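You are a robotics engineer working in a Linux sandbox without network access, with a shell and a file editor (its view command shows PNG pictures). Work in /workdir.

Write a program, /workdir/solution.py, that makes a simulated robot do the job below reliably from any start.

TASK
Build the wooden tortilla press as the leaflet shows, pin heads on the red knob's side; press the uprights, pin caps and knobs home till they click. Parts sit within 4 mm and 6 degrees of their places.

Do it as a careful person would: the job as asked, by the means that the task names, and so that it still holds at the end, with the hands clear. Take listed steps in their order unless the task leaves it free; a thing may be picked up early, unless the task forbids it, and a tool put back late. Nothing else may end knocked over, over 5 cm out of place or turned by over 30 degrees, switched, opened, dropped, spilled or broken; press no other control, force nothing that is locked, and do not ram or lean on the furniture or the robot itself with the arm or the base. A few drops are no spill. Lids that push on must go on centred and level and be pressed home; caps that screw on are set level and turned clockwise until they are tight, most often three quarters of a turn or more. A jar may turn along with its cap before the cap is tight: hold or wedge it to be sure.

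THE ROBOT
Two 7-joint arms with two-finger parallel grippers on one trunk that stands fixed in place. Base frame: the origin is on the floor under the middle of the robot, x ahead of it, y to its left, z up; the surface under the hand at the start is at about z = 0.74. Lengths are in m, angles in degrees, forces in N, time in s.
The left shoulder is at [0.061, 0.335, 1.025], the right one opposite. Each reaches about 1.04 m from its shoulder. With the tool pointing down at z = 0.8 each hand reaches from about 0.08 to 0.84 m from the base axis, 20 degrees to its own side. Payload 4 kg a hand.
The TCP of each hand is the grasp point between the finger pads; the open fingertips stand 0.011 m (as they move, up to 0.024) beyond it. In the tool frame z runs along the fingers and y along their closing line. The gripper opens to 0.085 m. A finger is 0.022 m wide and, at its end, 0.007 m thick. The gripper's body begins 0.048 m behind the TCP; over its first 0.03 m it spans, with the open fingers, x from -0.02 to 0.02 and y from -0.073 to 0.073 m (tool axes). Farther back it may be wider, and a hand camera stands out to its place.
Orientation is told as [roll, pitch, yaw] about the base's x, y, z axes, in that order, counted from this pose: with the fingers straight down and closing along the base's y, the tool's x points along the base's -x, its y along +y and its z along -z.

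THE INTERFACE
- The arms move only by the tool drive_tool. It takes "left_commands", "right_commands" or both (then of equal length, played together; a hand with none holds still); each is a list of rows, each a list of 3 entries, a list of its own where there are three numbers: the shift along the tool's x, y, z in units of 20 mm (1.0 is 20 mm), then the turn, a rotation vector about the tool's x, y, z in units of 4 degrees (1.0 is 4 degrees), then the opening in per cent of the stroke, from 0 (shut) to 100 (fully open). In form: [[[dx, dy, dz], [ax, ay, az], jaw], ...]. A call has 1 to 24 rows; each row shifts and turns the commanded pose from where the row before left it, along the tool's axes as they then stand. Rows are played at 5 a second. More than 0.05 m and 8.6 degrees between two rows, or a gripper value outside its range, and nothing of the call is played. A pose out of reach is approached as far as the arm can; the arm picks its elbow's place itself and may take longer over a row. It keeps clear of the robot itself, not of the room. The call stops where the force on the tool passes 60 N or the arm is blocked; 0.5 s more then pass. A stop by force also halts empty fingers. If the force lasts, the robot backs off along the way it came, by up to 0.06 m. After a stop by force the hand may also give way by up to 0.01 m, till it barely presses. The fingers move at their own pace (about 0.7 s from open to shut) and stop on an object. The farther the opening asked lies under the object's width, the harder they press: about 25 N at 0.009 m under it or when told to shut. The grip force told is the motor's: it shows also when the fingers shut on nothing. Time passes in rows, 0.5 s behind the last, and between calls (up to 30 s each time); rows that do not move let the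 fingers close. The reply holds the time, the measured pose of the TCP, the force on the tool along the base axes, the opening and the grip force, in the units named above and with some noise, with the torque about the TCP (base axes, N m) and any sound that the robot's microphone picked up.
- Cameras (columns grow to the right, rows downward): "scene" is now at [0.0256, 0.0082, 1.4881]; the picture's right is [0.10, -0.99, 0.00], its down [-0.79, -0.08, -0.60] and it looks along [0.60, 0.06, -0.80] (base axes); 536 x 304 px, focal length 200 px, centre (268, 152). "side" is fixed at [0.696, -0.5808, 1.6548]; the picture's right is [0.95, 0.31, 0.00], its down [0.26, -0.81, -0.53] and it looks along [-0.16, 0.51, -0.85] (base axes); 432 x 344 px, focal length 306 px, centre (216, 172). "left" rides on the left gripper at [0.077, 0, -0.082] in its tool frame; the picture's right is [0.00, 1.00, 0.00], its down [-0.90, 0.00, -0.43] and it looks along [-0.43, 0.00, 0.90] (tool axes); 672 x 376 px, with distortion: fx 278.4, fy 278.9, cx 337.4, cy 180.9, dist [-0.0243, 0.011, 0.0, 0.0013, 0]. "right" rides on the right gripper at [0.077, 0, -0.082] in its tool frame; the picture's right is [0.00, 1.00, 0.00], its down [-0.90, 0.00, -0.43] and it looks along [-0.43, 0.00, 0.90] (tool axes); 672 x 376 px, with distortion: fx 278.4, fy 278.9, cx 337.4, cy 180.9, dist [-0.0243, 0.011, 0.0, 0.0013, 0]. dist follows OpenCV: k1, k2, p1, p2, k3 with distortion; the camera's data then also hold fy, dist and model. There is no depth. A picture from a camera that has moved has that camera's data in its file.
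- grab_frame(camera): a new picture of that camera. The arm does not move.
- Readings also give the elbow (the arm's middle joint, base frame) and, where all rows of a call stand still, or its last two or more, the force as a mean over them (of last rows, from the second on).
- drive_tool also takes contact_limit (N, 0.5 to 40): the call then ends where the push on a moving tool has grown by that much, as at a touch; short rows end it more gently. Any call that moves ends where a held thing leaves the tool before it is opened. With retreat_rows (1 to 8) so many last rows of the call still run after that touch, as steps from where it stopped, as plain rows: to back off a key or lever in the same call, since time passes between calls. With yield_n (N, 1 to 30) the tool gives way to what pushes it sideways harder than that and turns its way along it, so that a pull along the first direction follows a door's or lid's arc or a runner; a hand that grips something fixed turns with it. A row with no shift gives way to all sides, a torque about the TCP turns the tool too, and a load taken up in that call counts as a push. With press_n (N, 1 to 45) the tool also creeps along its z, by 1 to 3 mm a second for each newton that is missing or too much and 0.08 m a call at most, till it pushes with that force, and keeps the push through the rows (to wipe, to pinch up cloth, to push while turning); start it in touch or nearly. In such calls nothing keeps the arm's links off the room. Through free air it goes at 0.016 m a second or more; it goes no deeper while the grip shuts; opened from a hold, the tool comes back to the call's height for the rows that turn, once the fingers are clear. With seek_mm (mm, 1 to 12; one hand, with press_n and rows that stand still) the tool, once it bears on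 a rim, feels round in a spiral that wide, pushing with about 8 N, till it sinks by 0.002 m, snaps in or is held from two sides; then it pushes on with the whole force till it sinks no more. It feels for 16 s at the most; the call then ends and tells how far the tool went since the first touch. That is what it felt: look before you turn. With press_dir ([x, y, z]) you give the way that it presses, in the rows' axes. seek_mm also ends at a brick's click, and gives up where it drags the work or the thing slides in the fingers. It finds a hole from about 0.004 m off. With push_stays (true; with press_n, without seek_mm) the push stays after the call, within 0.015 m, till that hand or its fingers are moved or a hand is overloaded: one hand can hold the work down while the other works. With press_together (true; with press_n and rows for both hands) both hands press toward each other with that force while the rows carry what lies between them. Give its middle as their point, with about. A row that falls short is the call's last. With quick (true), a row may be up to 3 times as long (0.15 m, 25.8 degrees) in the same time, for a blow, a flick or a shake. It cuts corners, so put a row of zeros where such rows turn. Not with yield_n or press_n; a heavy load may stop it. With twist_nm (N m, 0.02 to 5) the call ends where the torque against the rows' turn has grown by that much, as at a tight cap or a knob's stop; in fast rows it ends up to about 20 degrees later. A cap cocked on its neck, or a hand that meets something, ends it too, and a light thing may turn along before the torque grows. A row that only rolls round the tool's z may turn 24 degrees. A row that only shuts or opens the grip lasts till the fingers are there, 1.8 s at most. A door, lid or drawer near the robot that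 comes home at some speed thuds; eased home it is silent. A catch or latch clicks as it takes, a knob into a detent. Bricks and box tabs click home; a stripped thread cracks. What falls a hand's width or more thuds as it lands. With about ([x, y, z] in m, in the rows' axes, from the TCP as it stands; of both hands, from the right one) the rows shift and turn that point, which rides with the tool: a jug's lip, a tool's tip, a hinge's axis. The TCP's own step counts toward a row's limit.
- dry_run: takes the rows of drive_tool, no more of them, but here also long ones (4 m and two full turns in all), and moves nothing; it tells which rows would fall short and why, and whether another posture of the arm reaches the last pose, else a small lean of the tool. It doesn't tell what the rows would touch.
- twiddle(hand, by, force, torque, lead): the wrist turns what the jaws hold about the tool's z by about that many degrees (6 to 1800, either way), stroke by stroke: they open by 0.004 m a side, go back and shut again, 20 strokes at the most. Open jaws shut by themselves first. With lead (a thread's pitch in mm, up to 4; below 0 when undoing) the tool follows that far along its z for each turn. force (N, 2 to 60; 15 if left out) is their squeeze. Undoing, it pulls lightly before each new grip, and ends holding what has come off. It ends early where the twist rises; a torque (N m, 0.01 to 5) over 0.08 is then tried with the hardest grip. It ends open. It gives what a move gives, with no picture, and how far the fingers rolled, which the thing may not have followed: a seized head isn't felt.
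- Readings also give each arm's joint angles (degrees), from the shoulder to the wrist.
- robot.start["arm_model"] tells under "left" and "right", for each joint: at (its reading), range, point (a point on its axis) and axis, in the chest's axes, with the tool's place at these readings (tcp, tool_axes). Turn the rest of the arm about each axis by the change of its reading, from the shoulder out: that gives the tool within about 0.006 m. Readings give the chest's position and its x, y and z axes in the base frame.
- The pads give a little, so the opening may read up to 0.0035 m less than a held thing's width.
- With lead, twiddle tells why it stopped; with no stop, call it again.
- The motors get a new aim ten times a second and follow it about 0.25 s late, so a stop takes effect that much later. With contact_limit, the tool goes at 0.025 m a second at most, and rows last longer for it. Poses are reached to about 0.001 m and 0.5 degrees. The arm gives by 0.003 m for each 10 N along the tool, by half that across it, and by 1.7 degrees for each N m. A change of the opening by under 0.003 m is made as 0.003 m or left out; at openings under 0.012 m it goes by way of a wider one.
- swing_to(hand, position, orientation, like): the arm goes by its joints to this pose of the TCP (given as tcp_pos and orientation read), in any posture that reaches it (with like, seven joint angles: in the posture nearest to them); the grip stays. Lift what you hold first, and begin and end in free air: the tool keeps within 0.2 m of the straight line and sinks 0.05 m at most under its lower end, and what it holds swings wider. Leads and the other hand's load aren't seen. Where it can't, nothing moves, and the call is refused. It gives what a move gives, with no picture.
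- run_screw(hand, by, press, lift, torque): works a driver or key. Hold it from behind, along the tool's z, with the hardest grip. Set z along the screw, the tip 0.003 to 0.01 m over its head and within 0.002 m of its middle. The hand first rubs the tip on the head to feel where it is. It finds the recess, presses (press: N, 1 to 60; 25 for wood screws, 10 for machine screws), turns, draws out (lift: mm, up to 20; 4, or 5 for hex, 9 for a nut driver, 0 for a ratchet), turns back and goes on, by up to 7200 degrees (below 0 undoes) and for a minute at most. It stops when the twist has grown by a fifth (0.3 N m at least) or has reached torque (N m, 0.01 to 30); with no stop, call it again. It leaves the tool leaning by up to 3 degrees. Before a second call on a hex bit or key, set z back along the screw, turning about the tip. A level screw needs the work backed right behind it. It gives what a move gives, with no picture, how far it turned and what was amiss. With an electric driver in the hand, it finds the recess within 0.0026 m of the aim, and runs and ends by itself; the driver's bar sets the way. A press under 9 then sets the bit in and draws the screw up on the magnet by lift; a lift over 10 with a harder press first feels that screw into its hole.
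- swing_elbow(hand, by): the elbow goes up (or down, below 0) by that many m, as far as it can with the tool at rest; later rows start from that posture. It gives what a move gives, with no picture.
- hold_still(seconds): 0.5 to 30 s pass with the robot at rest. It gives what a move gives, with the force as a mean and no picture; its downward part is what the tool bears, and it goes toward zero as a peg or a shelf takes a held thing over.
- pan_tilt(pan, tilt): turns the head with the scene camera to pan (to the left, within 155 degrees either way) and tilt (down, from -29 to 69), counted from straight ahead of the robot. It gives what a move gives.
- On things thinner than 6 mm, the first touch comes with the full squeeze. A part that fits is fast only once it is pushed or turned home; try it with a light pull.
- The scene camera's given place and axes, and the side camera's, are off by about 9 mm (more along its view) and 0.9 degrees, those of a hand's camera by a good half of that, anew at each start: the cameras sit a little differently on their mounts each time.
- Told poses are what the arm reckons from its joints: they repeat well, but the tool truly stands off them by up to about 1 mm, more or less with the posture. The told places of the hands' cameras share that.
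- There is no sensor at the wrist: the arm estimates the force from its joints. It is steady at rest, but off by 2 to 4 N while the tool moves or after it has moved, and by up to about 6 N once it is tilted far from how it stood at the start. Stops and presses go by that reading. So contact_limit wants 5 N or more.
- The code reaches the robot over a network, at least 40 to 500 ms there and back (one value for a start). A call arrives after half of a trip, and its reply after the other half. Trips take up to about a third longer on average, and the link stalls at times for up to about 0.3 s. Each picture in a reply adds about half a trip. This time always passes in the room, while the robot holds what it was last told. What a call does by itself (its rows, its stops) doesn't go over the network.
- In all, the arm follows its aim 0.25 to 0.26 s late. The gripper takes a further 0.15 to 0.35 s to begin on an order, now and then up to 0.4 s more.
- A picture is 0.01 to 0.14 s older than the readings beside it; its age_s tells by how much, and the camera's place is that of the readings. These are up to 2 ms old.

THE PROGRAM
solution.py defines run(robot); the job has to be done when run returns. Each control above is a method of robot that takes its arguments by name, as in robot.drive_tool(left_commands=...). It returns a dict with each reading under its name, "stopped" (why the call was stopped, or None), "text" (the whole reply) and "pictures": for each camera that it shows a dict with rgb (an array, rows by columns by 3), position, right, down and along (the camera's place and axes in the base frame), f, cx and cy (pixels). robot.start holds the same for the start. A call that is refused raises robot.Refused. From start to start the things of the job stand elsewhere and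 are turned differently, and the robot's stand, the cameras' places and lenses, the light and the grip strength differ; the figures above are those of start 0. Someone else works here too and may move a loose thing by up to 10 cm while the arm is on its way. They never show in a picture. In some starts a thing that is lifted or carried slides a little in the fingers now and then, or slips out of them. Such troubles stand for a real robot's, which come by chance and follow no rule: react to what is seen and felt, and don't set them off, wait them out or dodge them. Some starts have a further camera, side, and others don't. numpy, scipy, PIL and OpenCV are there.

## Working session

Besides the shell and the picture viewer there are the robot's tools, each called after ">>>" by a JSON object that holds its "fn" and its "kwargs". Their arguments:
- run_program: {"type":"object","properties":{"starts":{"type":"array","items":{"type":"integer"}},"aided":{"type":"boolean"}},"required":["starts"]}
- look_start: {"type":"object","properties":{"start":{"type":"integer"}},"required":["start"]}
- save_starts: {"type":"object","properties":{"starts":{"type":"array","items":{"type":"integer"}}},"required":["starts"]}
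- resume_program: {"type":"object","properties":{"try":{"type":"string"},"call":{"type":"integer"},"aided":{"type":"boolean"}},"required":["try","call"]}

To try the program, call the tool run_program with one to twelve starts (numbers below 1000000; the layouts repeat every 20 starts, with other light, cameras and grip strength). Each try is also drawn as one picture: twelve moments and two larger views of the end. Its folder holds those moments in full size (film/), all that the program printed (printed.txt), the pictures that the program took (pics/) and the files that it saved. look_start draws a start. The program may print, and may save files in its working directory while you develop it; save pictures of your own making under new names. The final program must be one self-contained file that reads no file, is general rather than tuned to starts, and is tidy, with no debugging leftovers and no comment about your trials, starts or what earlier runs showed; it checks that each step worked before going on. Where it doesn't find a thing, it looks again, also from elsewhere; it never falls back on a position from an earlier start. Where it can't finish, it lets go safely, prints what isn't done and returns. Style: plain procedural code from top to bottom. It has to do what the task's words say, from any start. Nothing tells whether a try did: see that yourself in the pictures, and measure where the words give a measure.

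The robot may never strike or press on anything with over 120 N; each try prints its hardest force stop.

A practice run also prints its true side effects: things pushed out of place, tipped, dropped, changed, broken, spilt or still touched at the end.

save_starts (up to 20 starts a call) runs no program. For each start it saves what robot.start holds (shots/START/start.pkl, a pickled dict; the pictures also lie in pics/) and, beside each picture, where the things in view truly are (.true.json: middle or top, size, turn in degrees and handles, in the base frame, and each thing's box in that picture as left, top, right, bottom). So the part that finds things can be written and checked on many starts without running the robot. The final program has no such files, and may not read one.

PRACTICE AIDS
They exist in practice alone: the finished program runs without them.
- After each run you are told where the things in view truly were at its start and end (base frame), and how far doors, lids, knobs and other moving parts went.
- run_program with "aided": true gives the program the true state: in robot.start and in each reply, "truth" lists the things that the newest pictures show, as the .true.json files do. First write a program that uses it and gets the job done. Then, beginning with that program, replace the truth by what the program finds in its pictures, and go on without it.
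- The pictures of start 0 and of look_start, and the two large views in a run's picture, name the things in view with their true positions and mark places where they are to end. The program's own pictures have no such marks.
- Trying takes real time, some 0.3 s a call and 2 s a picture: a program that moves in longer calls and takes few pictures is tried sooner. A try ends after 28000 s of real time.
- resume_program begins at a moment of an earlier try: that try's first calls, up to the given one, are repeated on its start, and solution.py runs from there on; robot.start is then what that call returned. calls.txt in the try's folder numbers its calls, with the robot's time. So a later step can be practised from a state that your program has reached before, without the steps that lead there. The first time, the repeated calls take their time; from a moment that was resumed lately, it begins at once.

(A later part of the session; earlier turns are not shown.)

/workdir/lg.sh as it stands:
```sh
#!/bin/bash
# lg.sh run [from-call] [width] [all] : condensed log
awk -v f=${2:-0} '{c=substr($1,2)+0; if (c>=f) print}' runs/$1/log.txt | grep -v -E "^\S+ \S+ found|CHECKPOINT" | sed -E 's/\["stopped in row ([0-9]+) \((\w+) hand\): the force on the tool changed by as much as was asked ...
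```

>>> {"fn": "run_program", "kwargs": {"starts": [60,61,62,63,64,65,66,68,69,70,71,75], "aided": true}}

```text
start 60: the program ran to its end; ended at 1234 s after 841 calls; force stops 0; side effects: none; picture: runs/033_start60/film.png
truly, at the start (base frame, m): tortilla press base middle [0.629, -0.008, 0.756], turned -83.0 degrees; long pin middle [0.556, -0.373, 0.802], turned -78.0 degrees; short pin middle [0.568, -0.429, 0.79], turned -78.0 degrees; press plate middle [0.537, 0.31, 0.769], turned -119.0 degrees; press lever middle [0.529, 0.141, 0.765], turned -92.0 degrees; hinge cheek middle [0.722, -0.244, 0.749], turned -75.0 degrees; hinge cheek middle [0.674, -0.152, 0.749], turned 28.0 degrees; lever post middle [0.701, -0.397, 0.749], turned 95.0 degrees; lever post middle [0.641, -0.413, 0.798], turned -78.0 degrees; pin cap middle [0.544, -0.318, 0.776], turned -78.0 degrees; pin cap middle [0.532, -0.263, 0.776], turned -78.0 degrees; small red knob middle [0.475, -0.306, 0.782], turned -78.0 degrees; large green knob middle [0.497, -0.408, 0.786], turned -78.0 degrees; socket block middle [0.555, -0.345, 0.754], turned -78.0 degrees; parts board middle [0.582, 0.278, 0.743], turned -87.0 degrees
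truly, at the end (base frame, m): tortilla press base middle [0.551, -0.008, 0.756], turned -84.0 degrees; long pin middle [0.661, 0.003, 0.791], turned -173.0 degrees; short pin middle [0.442, -0.022, 0.832], turned 7.0 degrees; press plate middle [0.572, -0.005, 0.795], turned -83.0 degrees; press lever middle [0.559, -0.007, 0.838], turned -84.0 degrees; hinge cheek middle [0.657, 0.038, 0.782], turned 96.0 degrees; hinge cheek middle [0.664, -0.029, 0.782], turned -84.0 degrees; lever post middle [0.439, 0.002, 0.802], turned 96.0 degrees; lever post middle [0.444, -0.042, 0.802], turned -84.0 degrees; pin cap middle [0.437, 0.019, 0.832], turned 7.0 degrees; pin cap middle [0.655, 0.056, 0.791], turned -173.0 degrees; small red knob middle [0.501, -0.071, 0.807], turned -85.0 degrees; large green knob middle [0.668, 0.005, 0.863], turned -72.0 degrees
Trouble: the cheek 2 has slipped out of the fingers
Trouble: the cheek 2 isn't where it was
The press is built.

start 61: the program ran to its end; ended at 1581 s after 929 calls; force stops 0; side effects: none; picture: runs/033_start61/film.png
truly, at the start (base frame, m): tortilla press base middle [0.675, 0.103, 0.756], turned 97.0 degrees; long pin middle [0.62, -0.238, 0.802], turned -90.0 degrees; short pin middle [0.62, -0.295, 0.79], turned -90.0 degrees; press plate middle [0.652, 0.424, 0.769], turned 7.0 degrees; press lever middle [0.607, 0.282, 0.765], turned -88.0 degrees; hinge cheek middle [0.718, -0.056, 0.749], turned -165.0 degrees; hinge cheek middle [0.791, -0.18, 0.749], turned 109.0 degrees; lever post middle [0.794, -0.088, 0.749], turned -90.0 degrees; lever post middle [0.753, -0.3, 0.749], turned 94.0 degrees; pin cap middle [0.62, -0.182, 0.776], turned -90.0 degrees; pin cap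 middle [0.62, -0.125, 0.776], turned -90.0 degrees; small red knob middle [0.555, -0.155, 0.782], turned -90.0 degrees; large green knob middle [0.555, -0.26, 0.786], turned -90.0 degrees; parts board middle [0.604, 0.387, 0.743], turned -88.0 degrees; socket block middle [0.625, -0.21, 0.754], turned -90.0 degrees
truly, at the end (base frame, m): tortilla press base middle [0.599, 0.098, 0.756], turned 95.0 degrees; long pin middle [0.489, 0.09, 0.792], turned 5.0 degrees; short pin middle [0.708, 0.11, 0.831], turned 5.0 degrees; press plate middle [0.578, 0.095, 0.795], turned 95.0 degrees; press lever middle [0.59, 0.097, 0.838], turned 95.0 degrees; hinge cheek middle [0.492, 0.054, 0.782], turned -85.0 degrees; hinge cheek middle [0.486, 0.122, 0.782], turned 95.0 degrees; lever post middle [0.707, 0.129, 0.802], turned 95.0 degrees; lever post middle [0.71, 0.086, 0.802], turned -84.0 degrees; pin cap middle [0.712, 0.068, 0.832], turned -175.0 degrees; pin cap middle [0.494, 0.037, 0.792], turned 5.0 degrees; small red knob middle [0.651, 0.16, 0.807], turned -85.0 degrees; large green knob middle [0.481, 0.088, 0.863], turned -93.0 degrees
Trouble: the cheek 1 didn't slide as it should
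Trouble: the base isn't where it was
The press is built.

start 62: the program ran to its end; ended at 1820 s after 1215 calls; force stops 0; side effects: none; picture: runs/033_start62/film.png
truly, at the start (base frame, m): tortilla press base middle [0.661, -0.07, 0.756], turned -94.0 degrees; long pin middle [0.62, -0.388, 0.802], turned -90.0 degrees; short pin middle [0.62, -0.445, 0.79], turned -90.0 degrees; press plate middle [0.601, 0.267, 0.769], turned -85.0 degrees; press lever middle [0.636, 0.094, 0.764], turned -90.0 degrees; hinge cheek middle [0.773, -0.288, 0.749], turned 143.0 degrees; hinge cheek middle [0.708, -0.219, 0.749], turned 130.0 degrees; lever post middle [0.752, -0.35, 0.749], turned -90.0 degrees; lever post middle [0.778, -0.46, 0.749], turned 40.0 degrees; pin cap middle [0.62, -0.332, 0.776], turned -90.0 degrees; pin cap middle [0.62, -0.275, 0.776], turned -90.0 degrees; small red knob middle [0.555, -0.305, 0.782], turned -90.0 degrees; large green knob middle [0.555, -0.41, 0.786], turned -90.0 degrees; socket block middle [0.625, -0.36, 0.754], turned -90.0 degrees; parts board middle [0.604, 0.232, 0.743], turned -85.0 degrees
truly, at the end (base frame, m): tortilla press base middle [0.606, -0.067, 0.756], turned -94.0 degrees; long pin middle [0.716, -0.076, 0.792], turned 176.0 degrees; short pin middle [0.496, -0.062, 0.831], turned 176.0 degrees; press plate middle [0.627, -0.068, 0.795], turned -94.0 degrees; press lever middle [0.615, -0.069, 0.838], turned -95.0 degrees; hinge cheek middle [0.713, -0.109, 0.782], turned -94.0 degrees; hinge cheek middle [0.718, -0.041, 0.782], turned -94.0 degrees; lever post middle [0.494, -0.081, 0.802], turned -94.0 degrees; lever post middle [0.497, -0.038, 0.802], turned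 86.0 degrees; pin cap middle [0.499, -0.021, 0.831], turned -4.0 degrees; pin cap middle [0.72, -0.023, 0.792], turned 176.0 degrees; small red knob middle [0.545, -0.121, 0.807], turned -168.0 degrees; large green knob middle [0.724, -0.079, 0.863], turned -94.0 degrees
Trouble: the cap 2 isn't fully in its place
Trouble: the fingers missed the red knob
Trouble: the post 2 has slipped out of the fingers
Trouble: the cap 1 has slipped out of the fingers
The press is built.

start 63: the program ran to its end; ended at 1047 s after 737 calls; force stops 0; side effects: none; picture: runs/033_start63/film.png
truly, at the start (base frame, m): tortilla press base middle [0.5, -0.058, 0.756], turned 81.0 degrees; long pin middle [0.461, -0.332, 0.802], turned -91.0 degrees; short pin middle [0.46, -0.389, 0.79], turned -91.0 degrees; press plate middle [0.459, 0.315, 0.769], turned -84.0 degrees; press lever middle [0.473, 0.176, 0.765], turned -84.0 degrees; hinge cheek middle [0.602, -0.279, 0.768], turned 60.0 degrees; hinge cheek middle [0.6, -0.235, 0.749], turned 103.0 degrees; lever post middle [0.601, -0.334, 0.749], turned -72.0 degrees; lever post middle [0.535, -0.39, 0.798], turned -91.0 degrees; pin cap middle [0.461, -0.276, 0.776], turned -91.0 degrees; pin cap middle [0.462, -0.219, 0.776], turned -91.0 degrees; small red knob middle [0.397, -0.249, 0.782], turned -91.0 degrees; large green knob middle [0.396, -0.354, 0.786], turned -91.0 degrees; socket block middle [0.466, -0.304, 0.754], turned -91.0 degrees; parts board middle [0.462, 0.28, 0.743], turned -84.0 degrees; leaflet middle [0.822, -0.054, 0.873], turned -89.0 degrees
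truly, at the end (base frame, m): tortilla press base middle [0.501, -0.059, 0.756], turned 81.0 degrees; long pin middle [0.392, -0.04, 0.791], turned 171.0 degrees; short pin middle [0.61, -0.075, 0.831], turned -9.0 degrees; press plate middle [0.481, -0.056, 0.795], turned 81.0 degrees; press lever middle [0.492, -0.057, 0.838], turned 80.0 degrees; hinge cheek middle [0.398, -0.008, 0.782], turned -99.0 degrees; hinge cheek middle [0.387, -0.075, 0.782], turned -99.0 degrees; lever post middle [0.606, -0.099, 0.802], turned -99.0 degrees; lever post middle [0.613, -0.055, 0.802], turned -99.0 degrees; pin cap middle [0.603, -0.116, 0.831], turned 171.0 degrees; pin cap middle [0.384, -0.093, 0.791], turned -9.0 degrees; small red knob middle [0.568, -0.011, 0.807], turned -70.0 degrees; large green knob middle [0.385, -0.039, 0.863], turned -130.0 degrees; mill spindle middle [0.595, 0.548, 0.838], turned -90.0 degrees; socket block middle [0.466, -0.304, 0.754], turned -91.0 degrees; spindle block middle [0.595, 0.57, 0.758], turned -90.0 degrees
The press is built.

start 64: the program ran to its end; ended at 1299 s after 923 calls; force stops 0; side effects: none; picture: runs/033_start64/film.png
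truly, at the start (base frame, m): tortilla press base middle [0.603, 0.024, 0.756], turned -113.0 degrees; long pin middle [0.57, -0.288, 0.802], turned -90.0 degrees; short pin middle [0.57, -0.345, 0.79], turned -90.0 degrees; press plate middle [0.589, 0.361, 0.769], turned -82.0 degrees; press lever middle [0.575, 0.221, 0.765], turned -89.0 degrees; hinge cheek middle [0.73, -0.145, 0.749], turned 113.0 degrees; hinge cheek middle [0.645, -0.232, 0.778], turned -90.0 degrees; lever post middle [0.706, -0.289, 0.788], turned -36.0 degrees; lever post middle [0.723, -0.361, 0.749], turned -74.0 degrees; pin cap middle [0.57, -0.232, 0.776], turned -90.0 degrees; pin cap middle [0.57, -0.175, 0.776], turned -90.0 degrees; small red knob middle [0.505, -0.205, 0.782], turned -90.0 degrees; large green knob middle [0.505, -0.31, 0.786], turned -90.0 degrees; socket block middle [0.575, -0.26, 0.754], turned -90.0 degrees; parts board middle [0.574, 0.326, 0.743], turned -89.0 degrees
truly, at the end (base frame, m): tortilla press base middle [0.555, 0.025, 0.756], turned -113.0 degrees; long pin middle [0.656, -0.021, 0.791], turned 157.0 degrees; short pin middle [0.453, 0.066, 0.831], turned -23.0 degrees; press plate middle [0.574, 0.017, 0.795], turned -113.0 degrees; press lever middle [0.563, 0.021, 0.838], turned -113.0 degrees; hinge cheek middle [0.643, -0.05, 0.782], turned 67.0 degrees; hinge cheek middle [0.67, 0.013, 0.782], turned -113.0 degrees; lever post middle [0.463, 0.088, 0.802], turned 67.0 degrees; lever post middle [0.445, 0.048, 0.802], turned -113.0 degrees; pin cap middle [0.469, 0.104, 0.831], turned -23.0 degrees; small red knob middle [0.48, -0.006, 0.807], turned -128.0 degrees; large green knob middle [0.664, -0.021, 0.863], turned -97.0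 degrees
Trouble: the post 1 has slipped out of the fingers
Trouble: the post 1 has slipped out of the fingers
The press is built.

start 65: the program ran to its end; ended at 1351 s after 884 calls; force stops 0; side effects: none; picture: runs/033_start65/film.png
truly, at the start (base frame, m): tortilla press base middle [0.521, -0.005, 0.756], turned -96.0 degrees; long pin middle [0.475, -0.293, 0.802], turned -92.0 degrees; short pin middle [0.473, -0.35, 0.79], turned -92.0 degrees; press plate middle [0.465, 0.342, 0.769], turned -83.0 degrees; press lever middle [0.518, 0.161, 0.763], turned -95.0 degrees; hinge cheek middle [0.62, -0.163, 0.749], turned 22.0 degrees; hinge cheek middle [0.643, -0.219, 0.758], turned -91.0 degrees; lever post middle [0.615, -0.341, 0.749], turned -117.0 degrees; lever post middle [0.548, -0.352, 0.798], turned -92.0 degrees; pin cap middle [0.476, -0.237, 0.776], turned -92.0 degrees; pin cap middle [0.478, -0.18, 0.776], turned -92.0 degrees; small red knob middle [0.412, -0.208, 0.782], turned -92.0 degrees; large green knob middle [0.409, -0.313, 0.786], turned -92.0 degrees; parts board middle [0.469, 0.307, 0.743], turned -83.0 degrees; socket block middle [0.481, -0.265, 0.754], turned -92.0 degrees; leaflet middle [0.829, 0.061, 0.873], turned -98.0 degrees
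truly, at the end (base frame, m): tortilla press base middle [0.522, 0.002, 0.756], turned -96.0 degrees; long pin middle [0.631, -0.012, 0.791], turned 174.0 degrees; short pin middle [0.413, 0.012, 0.831], turned 166.0 degrees; press plate middle [0.542, -0.001, 0.795], turned -95.0 degrees; press lever middle [0.531, 0.001, 0.838], turned -96.0 degrees; hinge cheek middle [0.628, -0.043, 0.782], turned -96.0 degrees; hinge cheek middle [0.635, 0.024, 0.782], turned -96.0 degrees; lever post middle [0.41, -0.008, 0.802], turned -96.0 degrees; lever post middle [0.415, 0.036, 0.802], turned -96.0 degrees; pin cap middle [0.417, 0.054, 0.832], turned -6.0 degrees; pin cap middle [0.637, 0.041, 0.791], turned 174.0 degrees; small red knob middle [0.459, -0.052, 0.807], turned -126.0 degrees; large green knob middle [0.64, -0.011, 0.863], turned -69.0 degrees; mill spindle middle [0.595, 0.598, 0.838], turned -90.0 degrees; parts board middle [0.469, 0.307, 0.743], turned -83.0 degrees
Trouble: the red knob doesn't go into its place
The press is built.

start 66: the program ran to its end; ended at 1492 s after 949 calls; force stops 0; side effects: none; picture: runs/033_start66/film.png
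truly, at the start (base frame, m): tortilla press base middle [0.661, 0.07, 0.756], turned 5.0 degrees; long pin middle [0.62, -0.238, 0.802], turned -90.0 degrees; short pin middle [0.62, -0.295, 0.79], turned -90.0 degrees; press plate middle [0.543, 0.409, 0.769], turned -83.0 degrees; press lever middle [0.624, 0.265, 0.765], turned -90.0 degrees; hinge cheek middle [0.779, -0.114, 0.749], turned 32.0 degrees; hinge cheek middle [0.781, -0.177, 0.749], turned -156.0 degrees; lever post middle [0.763, -0.274, 0.749], turned 107.0 degrees; lever post middle [0.695, -0.295, 0.798], turned -90.0 degrees; pin cap middle [0.62, -0.182, 0.776], turned -90.0 degrees; pin cap middle [0.62, -0.125, 0.776], turned -90.0 degrees; small red knob middle [0.555, -0.155, 0.782], turned -90.0 degrees; large green knob middle [0.555, -0.26, 0.786], turned -90.0 degrees; parts board middle [0.625, 0.37, 0.743], turned -90.0 degrees
truly, at the end (base frame, m): tortilla press base middle [0.61, 0.081, 0.756], turned 3.0 degrees; long pin middle [0.606, 0.191, 0.792], turned -87.0 degrees; short pin middle [0.616, -0.029, 0.831], turned -87.0 degrees; press plate middle [0.609, 0.102, 0.795], turned 3.0 degrees; press lever middle [0.609, 0.089, 0.838], turned 3.0 degrees; hinge cheek middle [0.638, 0.192, 0.782], turned -178.0 degrees; hinge cheek middle [0.571, 0.189, 0.782], turned -177.0 degrees; lever post middle [0.593, -0.03, 0.802], turned -177.0 degrees; lever post middle [0.637, -0.028, 0.802], turned 3.0 degrees; pin cap middle [0.552, 0.188, 0.792], turned -87.0 degrees; pin cap middle [0.575, -0.031, 0.831], turned -87.0 degrees; small red knob middle [0.67, 0.026, 0.807], turned -72.0 degrees; large green knob middle [0.603, 0.198, 0.863], turned 19.0 degrees
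Trouble: the cap 1 isn't in its place
The press is built.

start 68: the program ran to its end; ended at 1415 s after 970 calls; force stops 0; side effects: none; picture: runs/033_start68/film.png
truly, at the start (base frame, m): tortilla press base middle [0.504, 0.044, 0.756], turned 98.0 degrees; long pin middle [0.516, -0.245, 0.802], turned -94.0 degrees; short pin middle [0.512, -0.302, 0.79], turned -94.0 degrees; press plate middle [0.541, 0.413, 0.769], turned -99.0 degrees; press lever middle [0.492, 0.271, 0.765], turned -88.0 degrees; hinge cheek middle [0.649, -0.209, 0.749], turned -94.0 degrees; hinge cheek middle [0.691, -0.161, 0.749], turned 161.0 degrees; lever post middle [0.69, -0.266, 0.749], turned -171.0 degrees; lever post middle [0.587, -0.308, 0.798], turned -94.0 degrees; pin cap middle [0.52, -0.19, 0.776], turned -94.0 degrees; pin cap middle [0.524, -0.133, 0.776], turned -94.0 degrees; small red knob middle [0.457, -0.158, 0.782], turned -94.0 degrees; large green knob middle [0.45, -0.263, 0.786], turned -94.0 degrees; parts board middle [0.535, 0.379, 0.743], turned -99.0 degrees; socket block middle [0.523, -0.218, 0.754], turned -94.0 degrees; leaflet middle [0.852, 0.118, 0.873], turned -82.0 degrees
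truly, at the end (base frame, m): tortilla press base middle [0.507, 0.043, 0.756], turned 98.0 degrees; long pin middle [0.398, 0.029, 0.792], turned 9.0 degrees; short pin middle [0.616, 0.061, 0.831], turned -172.0 degrees; press plate middle [0.486, 0.041, 0.795], turned 99.0 degrees; press lever middle [0.498, 0.042, 0.838], turned 99.0 degrees; hinge cheek middle [0.393, 0.061, 0.782], turned -82.0 degrees; hinge cheek middle [0.403, -0.006, 0.782], turned -82.0 degrees; lever post middle [0.613, 0.08, 0.802], turned 98.0 degrees; lever post middle [0.619, 0.037, 0.802], turned -82.0 degrees; pin cap middle [0.406, -0.024, 0.791], turned 9.0 degrees; pin cap middle [0.622, 0.02, 0.831], turned -172.0 degrees; small red knob middle [0.554, 0.111, 0.807], turned -85.0 degrees; large green knob middle [0.39, 0.025, 0.863], turned -130.0 degrees
Trouble: the post 2 doesn't go into its place
The press is built.

start 69: the program ran to its end; ended at 1332 s after 780 calls; force stops 0; side effects: none; picture: runs/033_start69/film.png
truly, at the start (base frame, m): tortilla press base middle [0.441, 0.138, 0.756], turned -78.0 degrees; long pin middle [0.422, -0.202, 0.802], turned -93.0 degrees; short pin middle [0.419, -0.259, 0.79], turned -93.0 degrees; press plate middle [0.386, 0.443, 0.769], turned -89.0 degrees; press lever middle [0.42, 0.334, 0.765], turned -89.0 degrees; hinge cheek middle [0.561, -0.152, 0.749], turned -97.0 degrees; hinge cheek middle [0.554, -0.215, 0.749], turned 71.0 degrees; lever post middle [0.509, -0.021, 0.749], turned -4.0 degrees; lever post middle [0.494, -0.263, 0.798], turned -93.0 degrees; pin cap middle [0.425, -0.147, 0.776], turned -93.0 degrees; pin cap middle [0.428, -0.09, 0.776], turned -93.0 degrees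; small red knob middle [0.362, -0.116, 0.782], turned -93.0 degrees; large green knob middle [0.356, -0.221, 0.786], turned -93.0 degrees; socket block middle [0.429, -0.175, 0.754], turned -93.0 degrees; leaflet middle [0.741, 0.211, 0.873], turned -88.0 degrees; parts board middle [0.419, 0.439, 0.743], turned -89.0 degrees
truly, at the end (base frame, m): tortilla press base middle [0.441, 0.139, 0.756], turned -78.0 degrees; long pin middle [0.55, 0.16, 0.792], turned 12.0 degrees; short pin middle [0.334, 0.115, 0.831], turned 11.0 degrees; press plate middle [0.462, 0.145, 0.795], turned -79.0 degrees; press lever middle [0.451, 0.14, 0.838], turned -78.0 degrees; hinge cheek middle [0.556, 0.129, 0.782], turned -78.0 degrees; hinge cheek middle [0.542, 0.195, 0.782], turned 102.0 degrees; lever post middle [0.329, 0.138, 0.802], turned 102.0 degrees; lever post middle [0.339, 0.095, 0.802], turned -78.0 degrees; pin cap middle [0.326, 0.155, 0.831], turned 12.0 degrees; pin cap middle [0.539, 0.213, 0.792], turned -168.0 degrees; small red knob middle [0.397, 0.072, 0.807], turned -81.0 degrees; large green knob middle [0.558, 0.163, 0.863], turned -141.0 degrees; parts board middle [0.419, 0.439, 0.743], turned -89.0 degrees; mill spindle middle [0.545, 0.698, 0.838], turned -90.0 degrees; spindle block middle [0.545, 0.72, 0.758], turned -90.0 degrees
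The press is built.

start 70: the program ran to its end; ended at 1153 s after 794 calls; force stops 0; side effects: none; picture: runs/033_start70/film.png
truly, at the start (base frame, m): tortilla press base middle [0.535, 0.02, 0.756], turned -90.0 degrees; long pin middle [0.52, -0.288, 0.802], turned -90.0 degrees; short pin middle [0.52, -0.345, 0.79], turned -90.0 degrees; press plate middle [0.442, 0.362, 0.769], turned 55.0 degrees; press lever middle [0.496, 0.164, 0.762], turned -80.0 degrees; hinge cheek middle [0.646, -0.104, 0.749], turned 160.0 degrees; hinge cheek middle [0.694, -0.232, 0.749], turned -128.0 degrees; lever post middle [0.661, -0.317, 0.749], turned 93.0 degrees; lever post middle [0.595, -0.345, 0.798], turned -90.0 degrees; pin cap middle [0.52, -0.232, 0.776], turned -90.0 degrees; pin cap middle [0.52, -0.175, 0.776], turned -90.0 degrees; small red knob middle [0.455, -0.205, 0.782], turned -90.0 degrees; large green knob middle [0.455, -0.31, 0.786], turned -90.0 degrees; socket block middle [0.525, -0.26, 0.754], turned -90.0 degrees; parts board middle [0.523, 0.334, 0.743], turned -91.0 degrees
truly, at the end (base frame, m): tortilla press base middle [0.537, 0.021, 0.756], turned -90.0 degrees; long pin middle [0.647, 0.019, 0.791], turned -180.0 degrees; short pin middle [0.427, 0.019, 0.832], turned 0.0 degrees; press plate middle [0.557, 0.022, 0.795], turned -90.0 degrees; press lever middle [0.547, 0.021, 0.838], turned -90.0 degrees; hinge cheek middle [0.647, -0.013, 0.782], turned -90.0 degrees; hinge cheek middle [0.647, 0.055, 0.782], turned -90.0 degrees; lever post middle [0.427, -0.001, 0.802], turned -90.0 degrees; lever post middle [0.427, 0.043, 0.802], turned -89.0 degrees; pin cap middle [0.427, 0.06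, 0.832], turned -179.0 degrees; pin cap middle [0.647, 0.073, 0.791], turned -180.0 degrees; small red knob middle [0.479, -0.036, 0.807], turned -104.0 degrees; large green knob middle [0.656, 0.022, 0.863], turned -132.0 degrees; mill spindle middle [0.645, 0.598, 0.838], turned -90.0 degrees
Trouble: the green knob has slipped out of the fingers
The press is built.

start 71: the program ran to its end; ended at 1108 s after 768 calls; force stops 0; side effects: none; picture: runs/033_start71/film.png
truly, at the start (base frame, m): tortilla press base middle [0.427, 0.109, 0.756], turned -91.0 degrees; long pin middle [0.42, -0.238, 0.802], turned -90.0 degrees; short pin middle [0.42, -0.295, 0.79], turned -90.0 degrees; press plate middle [0.43, 0.402, 0.769], turned -95.0 degrees; press lever middle [0.375, 0.296, 0.765], turned -90.0 degrees; hinge cheek middle [0.495, -0.125, 0.778], turned -90.0 degrees; hinge cheek middle [0.521, -0.06, 0.749], turned -163.0 degrees; lever post middle [0.566, -0.112, 0.749], turned -71.0 degrees; lever post middle [0.575, -0.299, 0.749], turned 33.0 degrees; pin cap middle [0.42, -0.182, 0.776], turned -90.0 degrees; pin cap middle [0.42, -0.125, 0.776], turned -90.0 degrees; small red knob middle [0.355, -0.155, 0.782], turned -90.0 degrees; large green knob middle [0.355, -0.26, 0.786], turned -90.0 degrees; socket block middle [0.425, -0.21, 0.754], turned -90.0 degrees; parts board middle [0.427, 0.368, 0.743], turned -95.0 degrees; leaflet middle [0.784, 0.091, 0.873], turned -98.0 degrees
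truly, at the end (base frame, m): tortilla press base middle [0.429, 0.112, 0.756], turned -90.0 degrees; long pin middle [0.539, 0.11, 0.792], turned 180.0 degrees; short pin middle [0.319, 0.111, 0.831], turned 0.0 degrees; press plate middle [0.45, 0.113, 0.795], turned -91.0 degrees; press lever middle [0.438, 0.114, 0.838], turned -90.0 degrees; hinge cheek middle [0.539, 0.146, 0.782], turned -90.0 degrees; hinge cheek middle [0.539, 0.078, 0.782], turned -90.0 degrees; lever post middle [0.319, 0.091, 0.802], turned -91.0 degrees; lever post middle [0.319, 0.135, 0.802], turned 89.0 degrees; pin cap middle [0.319, 0.152, 0.831], turned 180.0 degrees; pin cap middle [0.54, 0.164, 0.792], turned 180.0 degrees; small red knob middle [0.371, 0.056, 0.807], turned -136.0 degrees; large green knob middle [0.547, 0.114, 0.863], turned -134.0 degrees; mill spindle middle [0.545, 0.648, 0.838], turned -90.0 degrees; parts board middle [0.427, 0.368, 0.743], turned -95.0 degrees; crank washer middle [0.545, 0.698, 0.778], turned -90.0 degrees
Trouble: the green knob isn't where it was
The press is built.

start 75: the program ran to its end; ended at 1254 s after 819 calls; force stops 0; side effects: none; picture: runs/033_start75/film.png
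truly, at the start (base frame, m): tortilla press base middle [0.559, -0.009, 0.756], turned -93.0 degrees; long pin middle [0.57, -0.338, 0.802], turned -90.0 degrees; short pin middle [0.57, -0.395, 0.79], turned -90.0 degrees; press plate middle [0.506, 0.296, 0.769], turned -84.0 degrees; press lever middle [0.574, 0.165, 0.765], turned -90.0 degrees; hinge cheek middle [0.719, -0.242, 0.749], turned -152.0 degrees; hinge cheek middle [0.645, -0.282, 0.778], turned -90.0 degrees; lever post middle [0.654, -0.152, 0.749], turned -10.0 degrees; lever post middle [0.718, -0.408, 0.749], turned -100.0 degrees; pin cap middle [0.57, -0.282, 0.776], turned -90.0 degrees; pin cap middle [0.57, -0.225, 0.776], turned -90.0 degrees; small red knob middle [0.505, -0.255, 0.782], turned -90.0 degrees; large green knob middle [0.505, -0.36, 0.786], turned -90.0 degrees; socket block middle [0.575, -0.31, 0.754], turned -90.0 degrees; parts board middle [0.575, 0.27, 0.743], turned -90.0 degrees
truly, at the end (base frame, m): tortilla press base middle [0.561, -0.008, 0.756], turned -93.0 degrees; long pin middle [0.671, -0.016, 0.792], turned 176.0 degrees; short pin middle [0.451, -0.002, 0.831], turned 177.0 degrees; press plate middle [0.582, -0.008, 0.795], turned -94.0 degrees; press lever middle [0.57, -0.009, 0.838], turned -94.0 degrees; hinge cheek middle [0.669, -0.048, 0.782], turned -93.0 degrees; hinge cheek middle [0.673, 0.02, 0.782], turned -93.0 degrees; lever post middle [0.45, -0.024, 0.802], turned -93.0 degrees; lever post middle [0.452, 0.02, 0.802], turned 87.0 degrees; pin cap middle [0.453, 0.039, 0.831], turned -3.0 degrees; pin cap middle [0.674, 0.038, 0.792], turned 176.0 degrees; small red knob middle [0.5, -0.061, 0.807], turned -79.0 degrees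; large green knob middle [0.679, -0.016, 0.863], turned -79.0 degrees
Trouble: the cap 2 has slipped out of the fingers
The press is built.
```

```bash
cd /workdir && rm -rf bak && mkdir bak && cp p[1-5]*.py bak/ && ls runs/033_start60 | grep -v -E '^(v|ck)[0-9]' ; for s in 61 62 65; do echo == $s; ./lg.sh 033_start$s 0 200 | grep -B12 -A3 TROUBLE | grep -v "^--" | cut -c1-200; done | head -120
```

```text
calls.txt
film
film.png
log.txt
pics
printed.txt
solution.py
== 61
[131 245s/45] grip cheek 2 0.5192 [0. 0.1 0.3] [0.1 -0.7 -0.1]
[141 259s/46] {'contact_limit': 7} [touch 5]
[141 259s/46] felt [0.1 0.3 1.2] [-0.2 0.1] [0.1 0. 0.5]
[143 260s/46] base check cheek 2 0.81
[144 263s/46] {'press_n': 36} ['heard: snap']
[144 263s/46] pressed home [-0.7 -0.1 -3.5] [-0.3 0.1] [-6.5 5.2 35. ]
[149 270s/46] sits cheek 2 [0.1 0. -0. ] [-0. 0.] cheek 2 err [0.2 0.3 0.3] tilt 0/0
[149 270s/46] STEP 1 cheek
[149 270s/47] drag cheek 1 [-0.0125 -0.0217 0. ]
[155 288s/47] poke cheek 1 right 20 0.3552
[161 296s/47] {'contact_limit': 5} [touch 3]
[167 304s/48] confirm cheek 1 0.5055 [1.5 0.2]
[167 304s/48] TROUBLE the cheek 1 didn't slide as it should
[198 347s/51] STEP 1 cheek
[198 347s/52] take cheek 1 right cost 3.3412 lean 110 20 open 0.05 True
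[215 381s/53] {'contact_limit': 5} [touch 7]
[783 1348s/119] felt [-0.2 -1.5 4.1] [0.1 -0. ] [-0.6 -5.4 0.8]
[785 1349s/120] base check cap 2 0.6311
[786 1352s/120] {} ['heard: snap']
[786 1352s/120] squeeze 14 (([-4.6, 11.3, 0.9]), ([0.7, -7. , -0. ]), ([0.7032, 0.177 , 0.8409])) (([-2.9, -12.2, 3. ]), ([-0.7, 7. , 0. ]), ([0.7152, 0.0469, 0.8402]))
[795 1364s/120] confirm cap 2 0.4688 [0.3 0. ]
[795 1364s/120] sits cap 2 [-0.1 0.2 1.1] [0. -0.] cap 2 err [-0.1 0.5 -0.2] tilt 89/90
[795 1364s/120] STEP 11 green knob
[795 1364s/121] take green knob left cost 0.2352 lean 38 38 open 0.056 False
[811 1394s/122] grip green knob 0.5471 [-0.5 0.1 0.3] [-0. 1.5 0. ]
[811 1394s/122] bring green knob 0.1725 0.05 40
[815 1400s/123] grip green knob 0.5753 [-0.2 -0. 0.2] [0.1 1.3 -0.1]
[815 1400s/123] confirm base 0.2437 [0.3 0.3]
[815 1400s/123] TROUBLE the base isn't where it was
[832 1429s/126] confirm plate 0.5619 [1.4 0.4]
[838 1442s/127] grip green knob 0.3029 [-0.2 0. 0.2] [-0. 0. 0.]
[839 1445s/127] {'contact_limit': 5} [touch 6]
== 62
[393 608s/64] grip cap 2 0.4321 [0.2 -0.2 0.2] [-0. -0.1 -0. ]
[395 614s/65] poke long pin right 45 1.2047
[398 617s/65] confirm base 0.5943 [0.2 0.1]
[404 625s/65] pushed [0. -0. -0.4] [0. -0.] [0.5 0.1 1.1]
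[406 626s/65] grip cap 2 0.4065 [0.2 -0.1 0.1] [-0. -0.4 -0. ]
[414 635s/66] grip cap 2 0.5895 [0.2 -0.2 0.1] [-0. -0.5 -0. ]
[418 641s/67] felt [-0.7 0.1 2.6] [0.6 -0.1] [3.2 1.5 0.3]
[420 642s/67] base check cap 2 0.7134
[421 645s/67] {} ['heard: snap']
[421 645s/67] squeeze 14 (([0.8, 9.6, 1.8]), ([-0.4, -7. , 0. ]), ([0.7159, -0.0033, 0.8123])) (([-2.6, -9.6, 2.5]), ([0.4, 7. , -0. ]), ([0.7066, -0.156 , 0.8015]))
[422 647s/67] {} ['stopped in row 6 (left hand): the held thing left the tool; the commanded pose is now the measured one']
[430 656s/68] sits cap 2 [0.5 -0.1 3. ] [-0. 0.] cap 2 err [-1.9 2.6 1.1] tilt 90/90
[430 656s/68] TROUBLE the cap 2 isn't fully in its place
[483 735s/74] STEP 4 cap
[486 743s/74] poke long pin right 45 1.2062
[495 754s/74] pushed [0. -0. -0.6] [-0. -0.] [-0.7 -0.8 0.1]
[497 760s/75] poke cap 2 left 45 1.3589
[506 770s/75] pushed [0. 0. -0.1] [0. 0.] [2.8 -0.2 -0.3]
[507 772s/75] squeeze 14 (([0.6, 8.6, 0.5]), ([-0.4, -7. , 0. ]), ([0.7152, 0.0084, 0.8018])) (([-2. , -9.9, 2.5]), ([0.4, 7. , -0. ]), ([0.7061, -0.1561, 0.802 ]))
[508 774s/75] squeeze 22 (([1.2, 15. , 1.2]), ([-2.1, -13.6, 0.4]), ([0.7166, 0.0078, 0.8022])) (([-3.8, -14.8, 3.3]), ([-0.5, 13.5, 0.6]), ([0.7072, -0.1566, 0.8022]))
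[509 776s/75] squeeze 29 (([0.5, 22.7, 1. ]), ([-3.7, -20.4, 1.2]), ([0.717 , 0.0075, 0.8024])) (([-4. , -21.7, 2.6]), ([-2.1, 21. , 1.7]), ([0.7072, -0.1567, 0.8023]))
[510 778s/75] squeeze 36 (([0. , 30.2, 1.5]), ([-5.9, -27. , 1.8]), ([0.7172, 0.0074, 0.8025])) (([-2.7, -30.5, 1.6]), ([-3.6, 28.6, 2.4]), ([0.7067, -0.1565, 0.8025]))
[511 780s/75] squeeze 42 (([0.4, 36.6, 1.1]), ([-8.5, -32.7, 2.7]), ([0.7175, 0.0071, 0.8028])) (([-2.3, -35.5, 2.6]), ([-4.2, 34.7, 2.6]), ([0.7069, -0.1566, 0.8026]))
[512 783s/75] {} ['stopped in row 6 (left hand): the arm was blocked; the commanded pose is now the measured one']
[512 783s/75] squeeze 46 (([1.8, -0.1, -0.7]), ([-10.9, -37.3, 3.4]), ([0.7173, 0.0075, 0.8032])) (([0.5, -1.2, 0.2]), ([-4.6, 40.4, 3.3]), ([0.707 , -0.1568, 0.8036]))
[520 796s/76] sits cap 2 [-0.6 0.9 0.4] [-0. 0.] cap 2 err [-1.9 -1. -0.8] tilt 90/90
[520 796s/76] STEP 5 red knob
[520 796s/77] take red knob right cost 0.1884 lean 30 30 open 0.042 False
[534 819s/77] TROUBLE the fingers missed the red knob
[584 890s/83] make out red knob [0.5909 -0.389 0.78 ] [0.84 0.84 0.83 0.83 0.83 0.83]
[584 890s/83] hunted red knob 0.8426 red knob err [-1. -0.8 -0.1] tilt 0/0
[584 890s/83] STEP 5 red knob
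[736 1123s/104] felt [3.1 -0.3 3.7] [-0.2 -0. ] [1.3 -0.3 -6.8]
[738 1124s/105] base check post 1 0.6502
[739 1126s/105] {'press_n': 36} ['heard: snap']
[739 1126s/105] pressed home [-0.3 0.4 -8.5] [-0.4 -0.4] [-8. -0.4 28.8]
[744 1133s/105] confirm base 0.5829 [0.7 0. ]
[744 1133s/105] sits post 1 [1. -0.2 -1. ] [-0. -0.] post 1 err [0.5 -0.3 1.1] tilt 0/0
[744 1133s/105] STEP 7 post
[744 1133s/106] drag post 2 [0.025 0. 0. ]
[746 1139s/106] poke post 2 right 0 0.2058
[752 1146s/106] {'contact_limit': 5} [touch 3]
[758 1154s/109] take post 2 right cost 2.4162 lean 90 0 open 0.05 True
[773 1176s/109] {} ['stopped in row 1 (right hand): the held thing left the tool; the commanded pose is now the measured one']
[774 1176s/109] TROUBLE the post 2 has slipped out of the fingers
[830 1277s/120] make out post 2 [0.7574 -0.3473 0.752 ] [0.85 0.84 0.84 0.84 0.84 0.84]
[830 1277s/120] hunted post 2 0.8496 post 2 err [-1.2 -0.7 0. ] tilt 90/90
[830 1277s/120] STEP 7 post
[974 1478s/137] bring short pin 1.0485 0.03 53
[990 1501s/138] felt [0.3 -0.1 11.4] [0.1 0.1] [-1.6 0.4 0.5]
[992 1502s/138] base check short pin 0.8017
[998 1509s/139] sits short pin [0.8 0.1 11.4] [0.1 -0. ] short pin err [-0.1 -0.1 0.1] tilt 90/90
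[1000 1511s/139] poke short pin right 47 1.0537
[1009 1523s/139] pushed [0. -0. -0.8] [-0. 0.] [0.5 -0.3 0.1]
[1014 1528s/140] sits short pin [1.5 -0.2 -0. ] [0. -0.] short pin err [-0.5 -0.8 -0.2] tilt 90/90
[1014 1528s/140] STEP 10 cap
[1014 1528s/141] take cap 1 left cost 2.714 lean 38 38 open 0.036 False
[1022 1546s/142] confirm cap 1 0.5079 [1. 0.]
[1029 1556s/142] {} ['stopped in row 3 (left hand): the held thing left the tool; the commanded pose is now the measured one']
[1030 1557s/142] {} ['stopped in row 1 (left hand): the held thing left the tool; the commanded pose is now the measured one']
[1031 1557s/142] TROUBLE the cap 1 has slipped out of the fingers
[1096 1647s/153] make out cap 1 [0.6176 -0.3307 0.78 ] [0.83 0.83 0.82 0.8 0.77 0.72]
[1096 1647s/153] hunted cap 1 0.8344 cap 1 err [-0.9 -0.5 0. ] tilt 0/0
[1096 1647s/153] STEP 9 short pin
== 65
[429 652s/75] {'contact_limit': 7} [touch 2]
[429 652s/75] felt [0.8 -0.5 4.4] [0.1 -0.5] [2.2 1. -0.3]
[430 654s/75] pressed [0.8 -0.7 4.3] [0. -0.4] [2.9 -0.8 10. ]
[431 656s/75] {'contact_limit': 7} [touch 2]
[431 656s/75] felt [0.8 -1.3 4.2] [0.2 -0.2] [0. 0.6 -0.7]
[432 658s/75] pressed [0.7 -1.1 4.2] [0. -0.1] [-3.2 -1.7 9.1]
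[433 659s/75] {'contact_limit': 7} [touch 2]
[433 659s/75] felt [0.6 -1.1 4.1] [0.2 -0.2] [1.2 0.4 -1.6]
[434 676s/75] {'press_n': 10, 'seek_mm': 4} ['the right tool went since the first touch: [0.0027, 0.0014, -0.0041]']
[434 676s/75] pressed [-1.2 1.4 -0. ] [0.4 -0.5] [-2.2 5.4 6.4]
[436 677s/75] base check red knob 0.2066
[438 679s/76] base followed 0.4719 base err [-1.4 -0.2 -0. ] tilt 0/0
[442 684s/76] TROUBLE the red knob doesn't go into its place
[465 718s/79] grip red knob 0.2915 [-0.8 0.1 -0.2] [0.1 0.3 -0. ]
[502 769s/83] confirm green knob 0.529 [0.7 0.1]
[521 797s/86] make out red knob [0.3572 0.2985 0.7596] [0.91 0.91 0.91 0.91 0.9 0.9 ]
```

```bash
cd /workdir && grep -n "PEG_HEIGHT\b" p1_geom.py | head -3; ./lg.sh 033_start65 385 220 1 | sed -n 1,75p | cut -c1-220
```

```text
158:PEG_HEIGHT = 0.012
188:    return lathe((0.004, -0.001), (0.004, PEG_HEIGHT)) + at
[386 586s/71] grip red knob 0.4041 [0.1 0.1 0.4] [0.1 -0.5 -0. ]
[386 586s/71] sight 59 red knob err [-0.1 0.3 -0.5] tilt 0/0
[386 586s/71] bring red knob 0.1094 0.036 15
[390 590s/72] grip red knob 0.511 [0.2 0. 0.3] [0. -0.2 -0. ]
[390 590s/72] confirm base 0.5828 [0.9 0. ]
[390 590s/72] sight 60 base err [-0.3 0.1 0.1] tilt 0/0 red knob err [-0. 0.5 -0.6] tilt 0/1
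[396 597s/72] grip red knob 0.4609 [-0.1 0. 0.4] [0. -0.2 -0. ]
[396 597s/73] sight 61 red knob err [0.2 -0.1 -0.5] tilt 0/1
[396 597s/73] confirm base 0.5627 [0.1 0.1]
[396 597s/73] confirm plate 0.5137 [1. 0.4]
[398 601s/73] {'contact_limit': 7} [touch 3]
[398 601s/73] felt [-0.1 -0.2 10.7] [-0.1 0.1] [0.4 1.7 0.5]
[409 620s/75] across red knob 0.5944 [77. 113. 318. 442.] [5.4 0.1 0.7] [-0.2 -12.7 0.1] [0.5 0. ] 63
[409 620s/75] now [-2.2 -1.9 15.7] [10.8 6.4] plate err [0.6 1.3 0.1] tilt 0/0 red knob err [-0.7 -0. -1.2] tilt 12/1
[413 626s/75] {'contact_limit': 7} [touch 4]
[413 626s/75] felt [-0.9 -1.5 9. ] [-0.4 0.2] [-1.4 -0.2 0. ]
[414 629s/75] pressed [-1. -1.3 8.8] [-0.3 0. ] [-4.2 -1.7 10.5]
[418 634s/75] {'contact_limit': 7} [touch 4]
[418 634s/75] felt [-1.3 -0.9 9.4] [-0.1 -0.2] [1.3 0.5 -0.4]
[419 636s/75] pressed [-1.6 -1. 9. ] [-0.1 -0.3] [-1.3 -0.8 9.9]
[423 642s/75] {'contact_limit': 7} [touch 4]
[423 642s/75] felt [0.9 -0.1 8.8] [-0.1 0. ] [0.1 0.5 -1.5]
[424 644s/75] pressed [1.2 -0.4 4.6] [-0.1 0.1] [-4.7 -1.3 9.3]
[425 645s/75] {'contact_limit': 7} [touch 2]
[425 645s/75] felt [1.2 -0.5 4.5] [0. -0.1] [-0.2 1.6 -0.4]
[426 647s/75] pressed [1.1 -0.4 4.4] [-0.2 -0.2] [-2.4 -1. 11.2]
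[427 649s/75] {'contact_limit': 7} [touch 2]
[427 649s/75] felt [1.1 -0.5 4.5] [0. -0.1] [-0.9 1.5 0.3]
[428 651s/75] pressed [1.1 -0.5 4.4] [-0.1 -0.4] [-1. -0.4 9.3]
[429 652s/75] {'contact_limit': 7} [touch 2]
[429 652s/75] felt [0.8 -0.5 4.4] [0.1 -0.5] [2.2 1. -0.3]
[430 654s/75] pressed [0.8 -0.7 4.3] [0. -0.4] [2.9 -0.8 10. ]
[431 656s/75] {'contact_limit': 7} [touch 2]
[431 656s/75] felt [0.8 -1.3 4.2] [0.2 -0.2] [0. 0.6 -0.7]
[432 658s/75] pressed [0.7 -1.1 4.2] [0. -0.1] [-3.2 -1.7 9.1]
[433 659s/75] {'contact_limit': 7} [touch 2]
[433 659s/75] felt [0.6 -1.1 4.1] [0.2 -0.2] [1.2 0.4 -1.6]
[434 676s/75] {'press_n': 10, 'seek_mm': 4} ['the right tool went since the first touch: [0.0027, 0.0014, -0.0041]']
[434 676s/75] pressed [-1.2 1.4 -0. ] [0.4 -0.5] [-2.2 5.4 6.4]
[436 677s/75] base check red knob 0.2066
[438 679s/76] base followed 0.4719 base err [-1.4 -0.2 -0. ] tilt 0/0
[442 684s/76] TROUBLE the red knob doesn't go into its place
[459 705s/78] confirm base 0.6849 [1.2 0.1]
[459 705s/78] confirm plate 0.7488 [4.6 2.2]
[465 718s/79] grip red knob 0.2915 [-0.8 0.1 -0.2] [0.1 0.3 -0. ]
[470 724s/79] confirm red knob 0.618 [3.3 0.1]
[470 724s/79] sight 71 red knob err [0.5 -0.2 -0.2] tilt 0/0 
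[502 769s/81] confirm base 0.8271 [0.4 0. ]
[502 769s/82] confirm plate 0.704 [0.1 0. ]
[502 769s/82] confirm block 0.862 [0.2 0.1]
[502 769s/82] confirm board 0.913 [0.1 0. ]
[502 769s/83] confirm lever 0.8693 [0.3 0.1]
[502 769s/83] confirm post 1 0.8317 [1.6 1.2]
[502 769s/83] confirm post 2 0.7566 [0.9 0.7]
[502 769s/83] confirm short pin 0.7768 [0.3 0.2]
[502 769s/83] confirm cap 2 0.7128 [0.5 0.9]
[502 769s/83] confirm green knob 0.529 [0.7 0.1]
[521 797s/86] make out red knob [0.3572 0.2985 0.7596] [0.91 0.91 0.91 0.91 0.9 0.9 ]
[521 797s/86] hunted red knob 0.9149 red knob err [0.6 0.1 -0.1] tilt 0/0
[521 797s/86] STEP 5 red knob
[521 797s/87] take red knob left cost 0.3797 lean 15 15 open 0.042 False
[526 809s/87] confirm red knob 0.7347 [0.6 0.1]
[526 809s/87] sight 82 red knob err [0.9 -0.4 -0.2] tilt 0/0 
[532 818s/87] shut 0.0272 44.0 [0.3 2.8 -0.9]
[535 820s/88] grip red knob 0.6298 [0.1 0.2 -0.1] [-0. -1. 0.]
[535 820s/88] sight 83 red knob err [0.2 0.2 0.5] tilt 0/0
[535 820s/88] bring red knob 0.1654 0.036 14
[539 826s/88] grip red knob 0.5587 [0.1 0. 0.4] [-0. -0.2 0. ]
[539 826s/88] confirm base 0.5704 [0.7 0.1]
[539 826s/89] sight 84 base err [0.2 0.5 0.3] tilt 0/0 red knob err [0.6 -0.2 -0. ] tilt 0/1
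[545 833s/89] grip red knob 0.6849 [-0.1 0.1 0.3] [-0. -0.5 -0. ]
[545 833s/89] sight 85 red knob err [-0. -0.5 0.4] tilt 0/1
[545 833s/89] confirm base 0.6648 [0.7 0. ]
[545 833s/89] confirm plate 0.5035 [0.5 0.2]
[548 838s/89] {'contact_limit': 7} [touch 2]
```

```bash
cd /workdir && cat t55.py; cat lg.sh
```

```text
import glob,re,collections
S=collections.defaultdict(list); T=collections.Counter(); n=0
for f in sorted(glob.glob('runs/02[0-6]_start*/log.txt')):
    felt=0; lean=None; n+=1
    for l in open(f):
        w=l.split()
        if len(w)<3: continue
        if w[2]=='bring': lean=w[-1]; felt=0
        if w[2]=='felt': felt+=1
        if w[2]=='base' and w[3]=='check':
            k=' '.join(w[4:-1]).rstrip(' 12'); S[k].append((felt,int(lean or -1),f[5:16],w[0]))
        if w[2]=='TROUBLE': T[re.sub(r' [12]','',' '.join(w[3:]))]+=1
print(n)
for k,v in S.items():
    print(k,len(v),sorted(collections.Counter(a[0] for a in v).items()))
    print('    ',[a for a in v if a[0]>=4])
for k,c in T.most_common(): print(c,k)
#!/bin/bash
# lg.sh run [from-call] [width] [all] : condensed log
awk -v f=${2:-0} '{c=substr($1,2)+0; if (c>=f) print}' runs/$1/log.txt | grep -v -E "^\S+ \S+ found|CHECKPOINT" | sed -E 's/\["stopped in row ([0-9]+) \((\w+) hand\): the force on the tool changed by as much as was asked[^"]*"/[touch \1/; s/drive_tool //; s/array//g; s/  +/ /g; s/\[ /[/g' | awk -v all=${4:-0} 'all==1 || !(($3=="confirm" || $3=="grip") && match($0,/ 0\.[6-9][0-9]* \[/)) && $3!="sight" && $3!="shut" && $3!="swing_to" && $3!="eased"' | cut -c1-${3:-220}
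```

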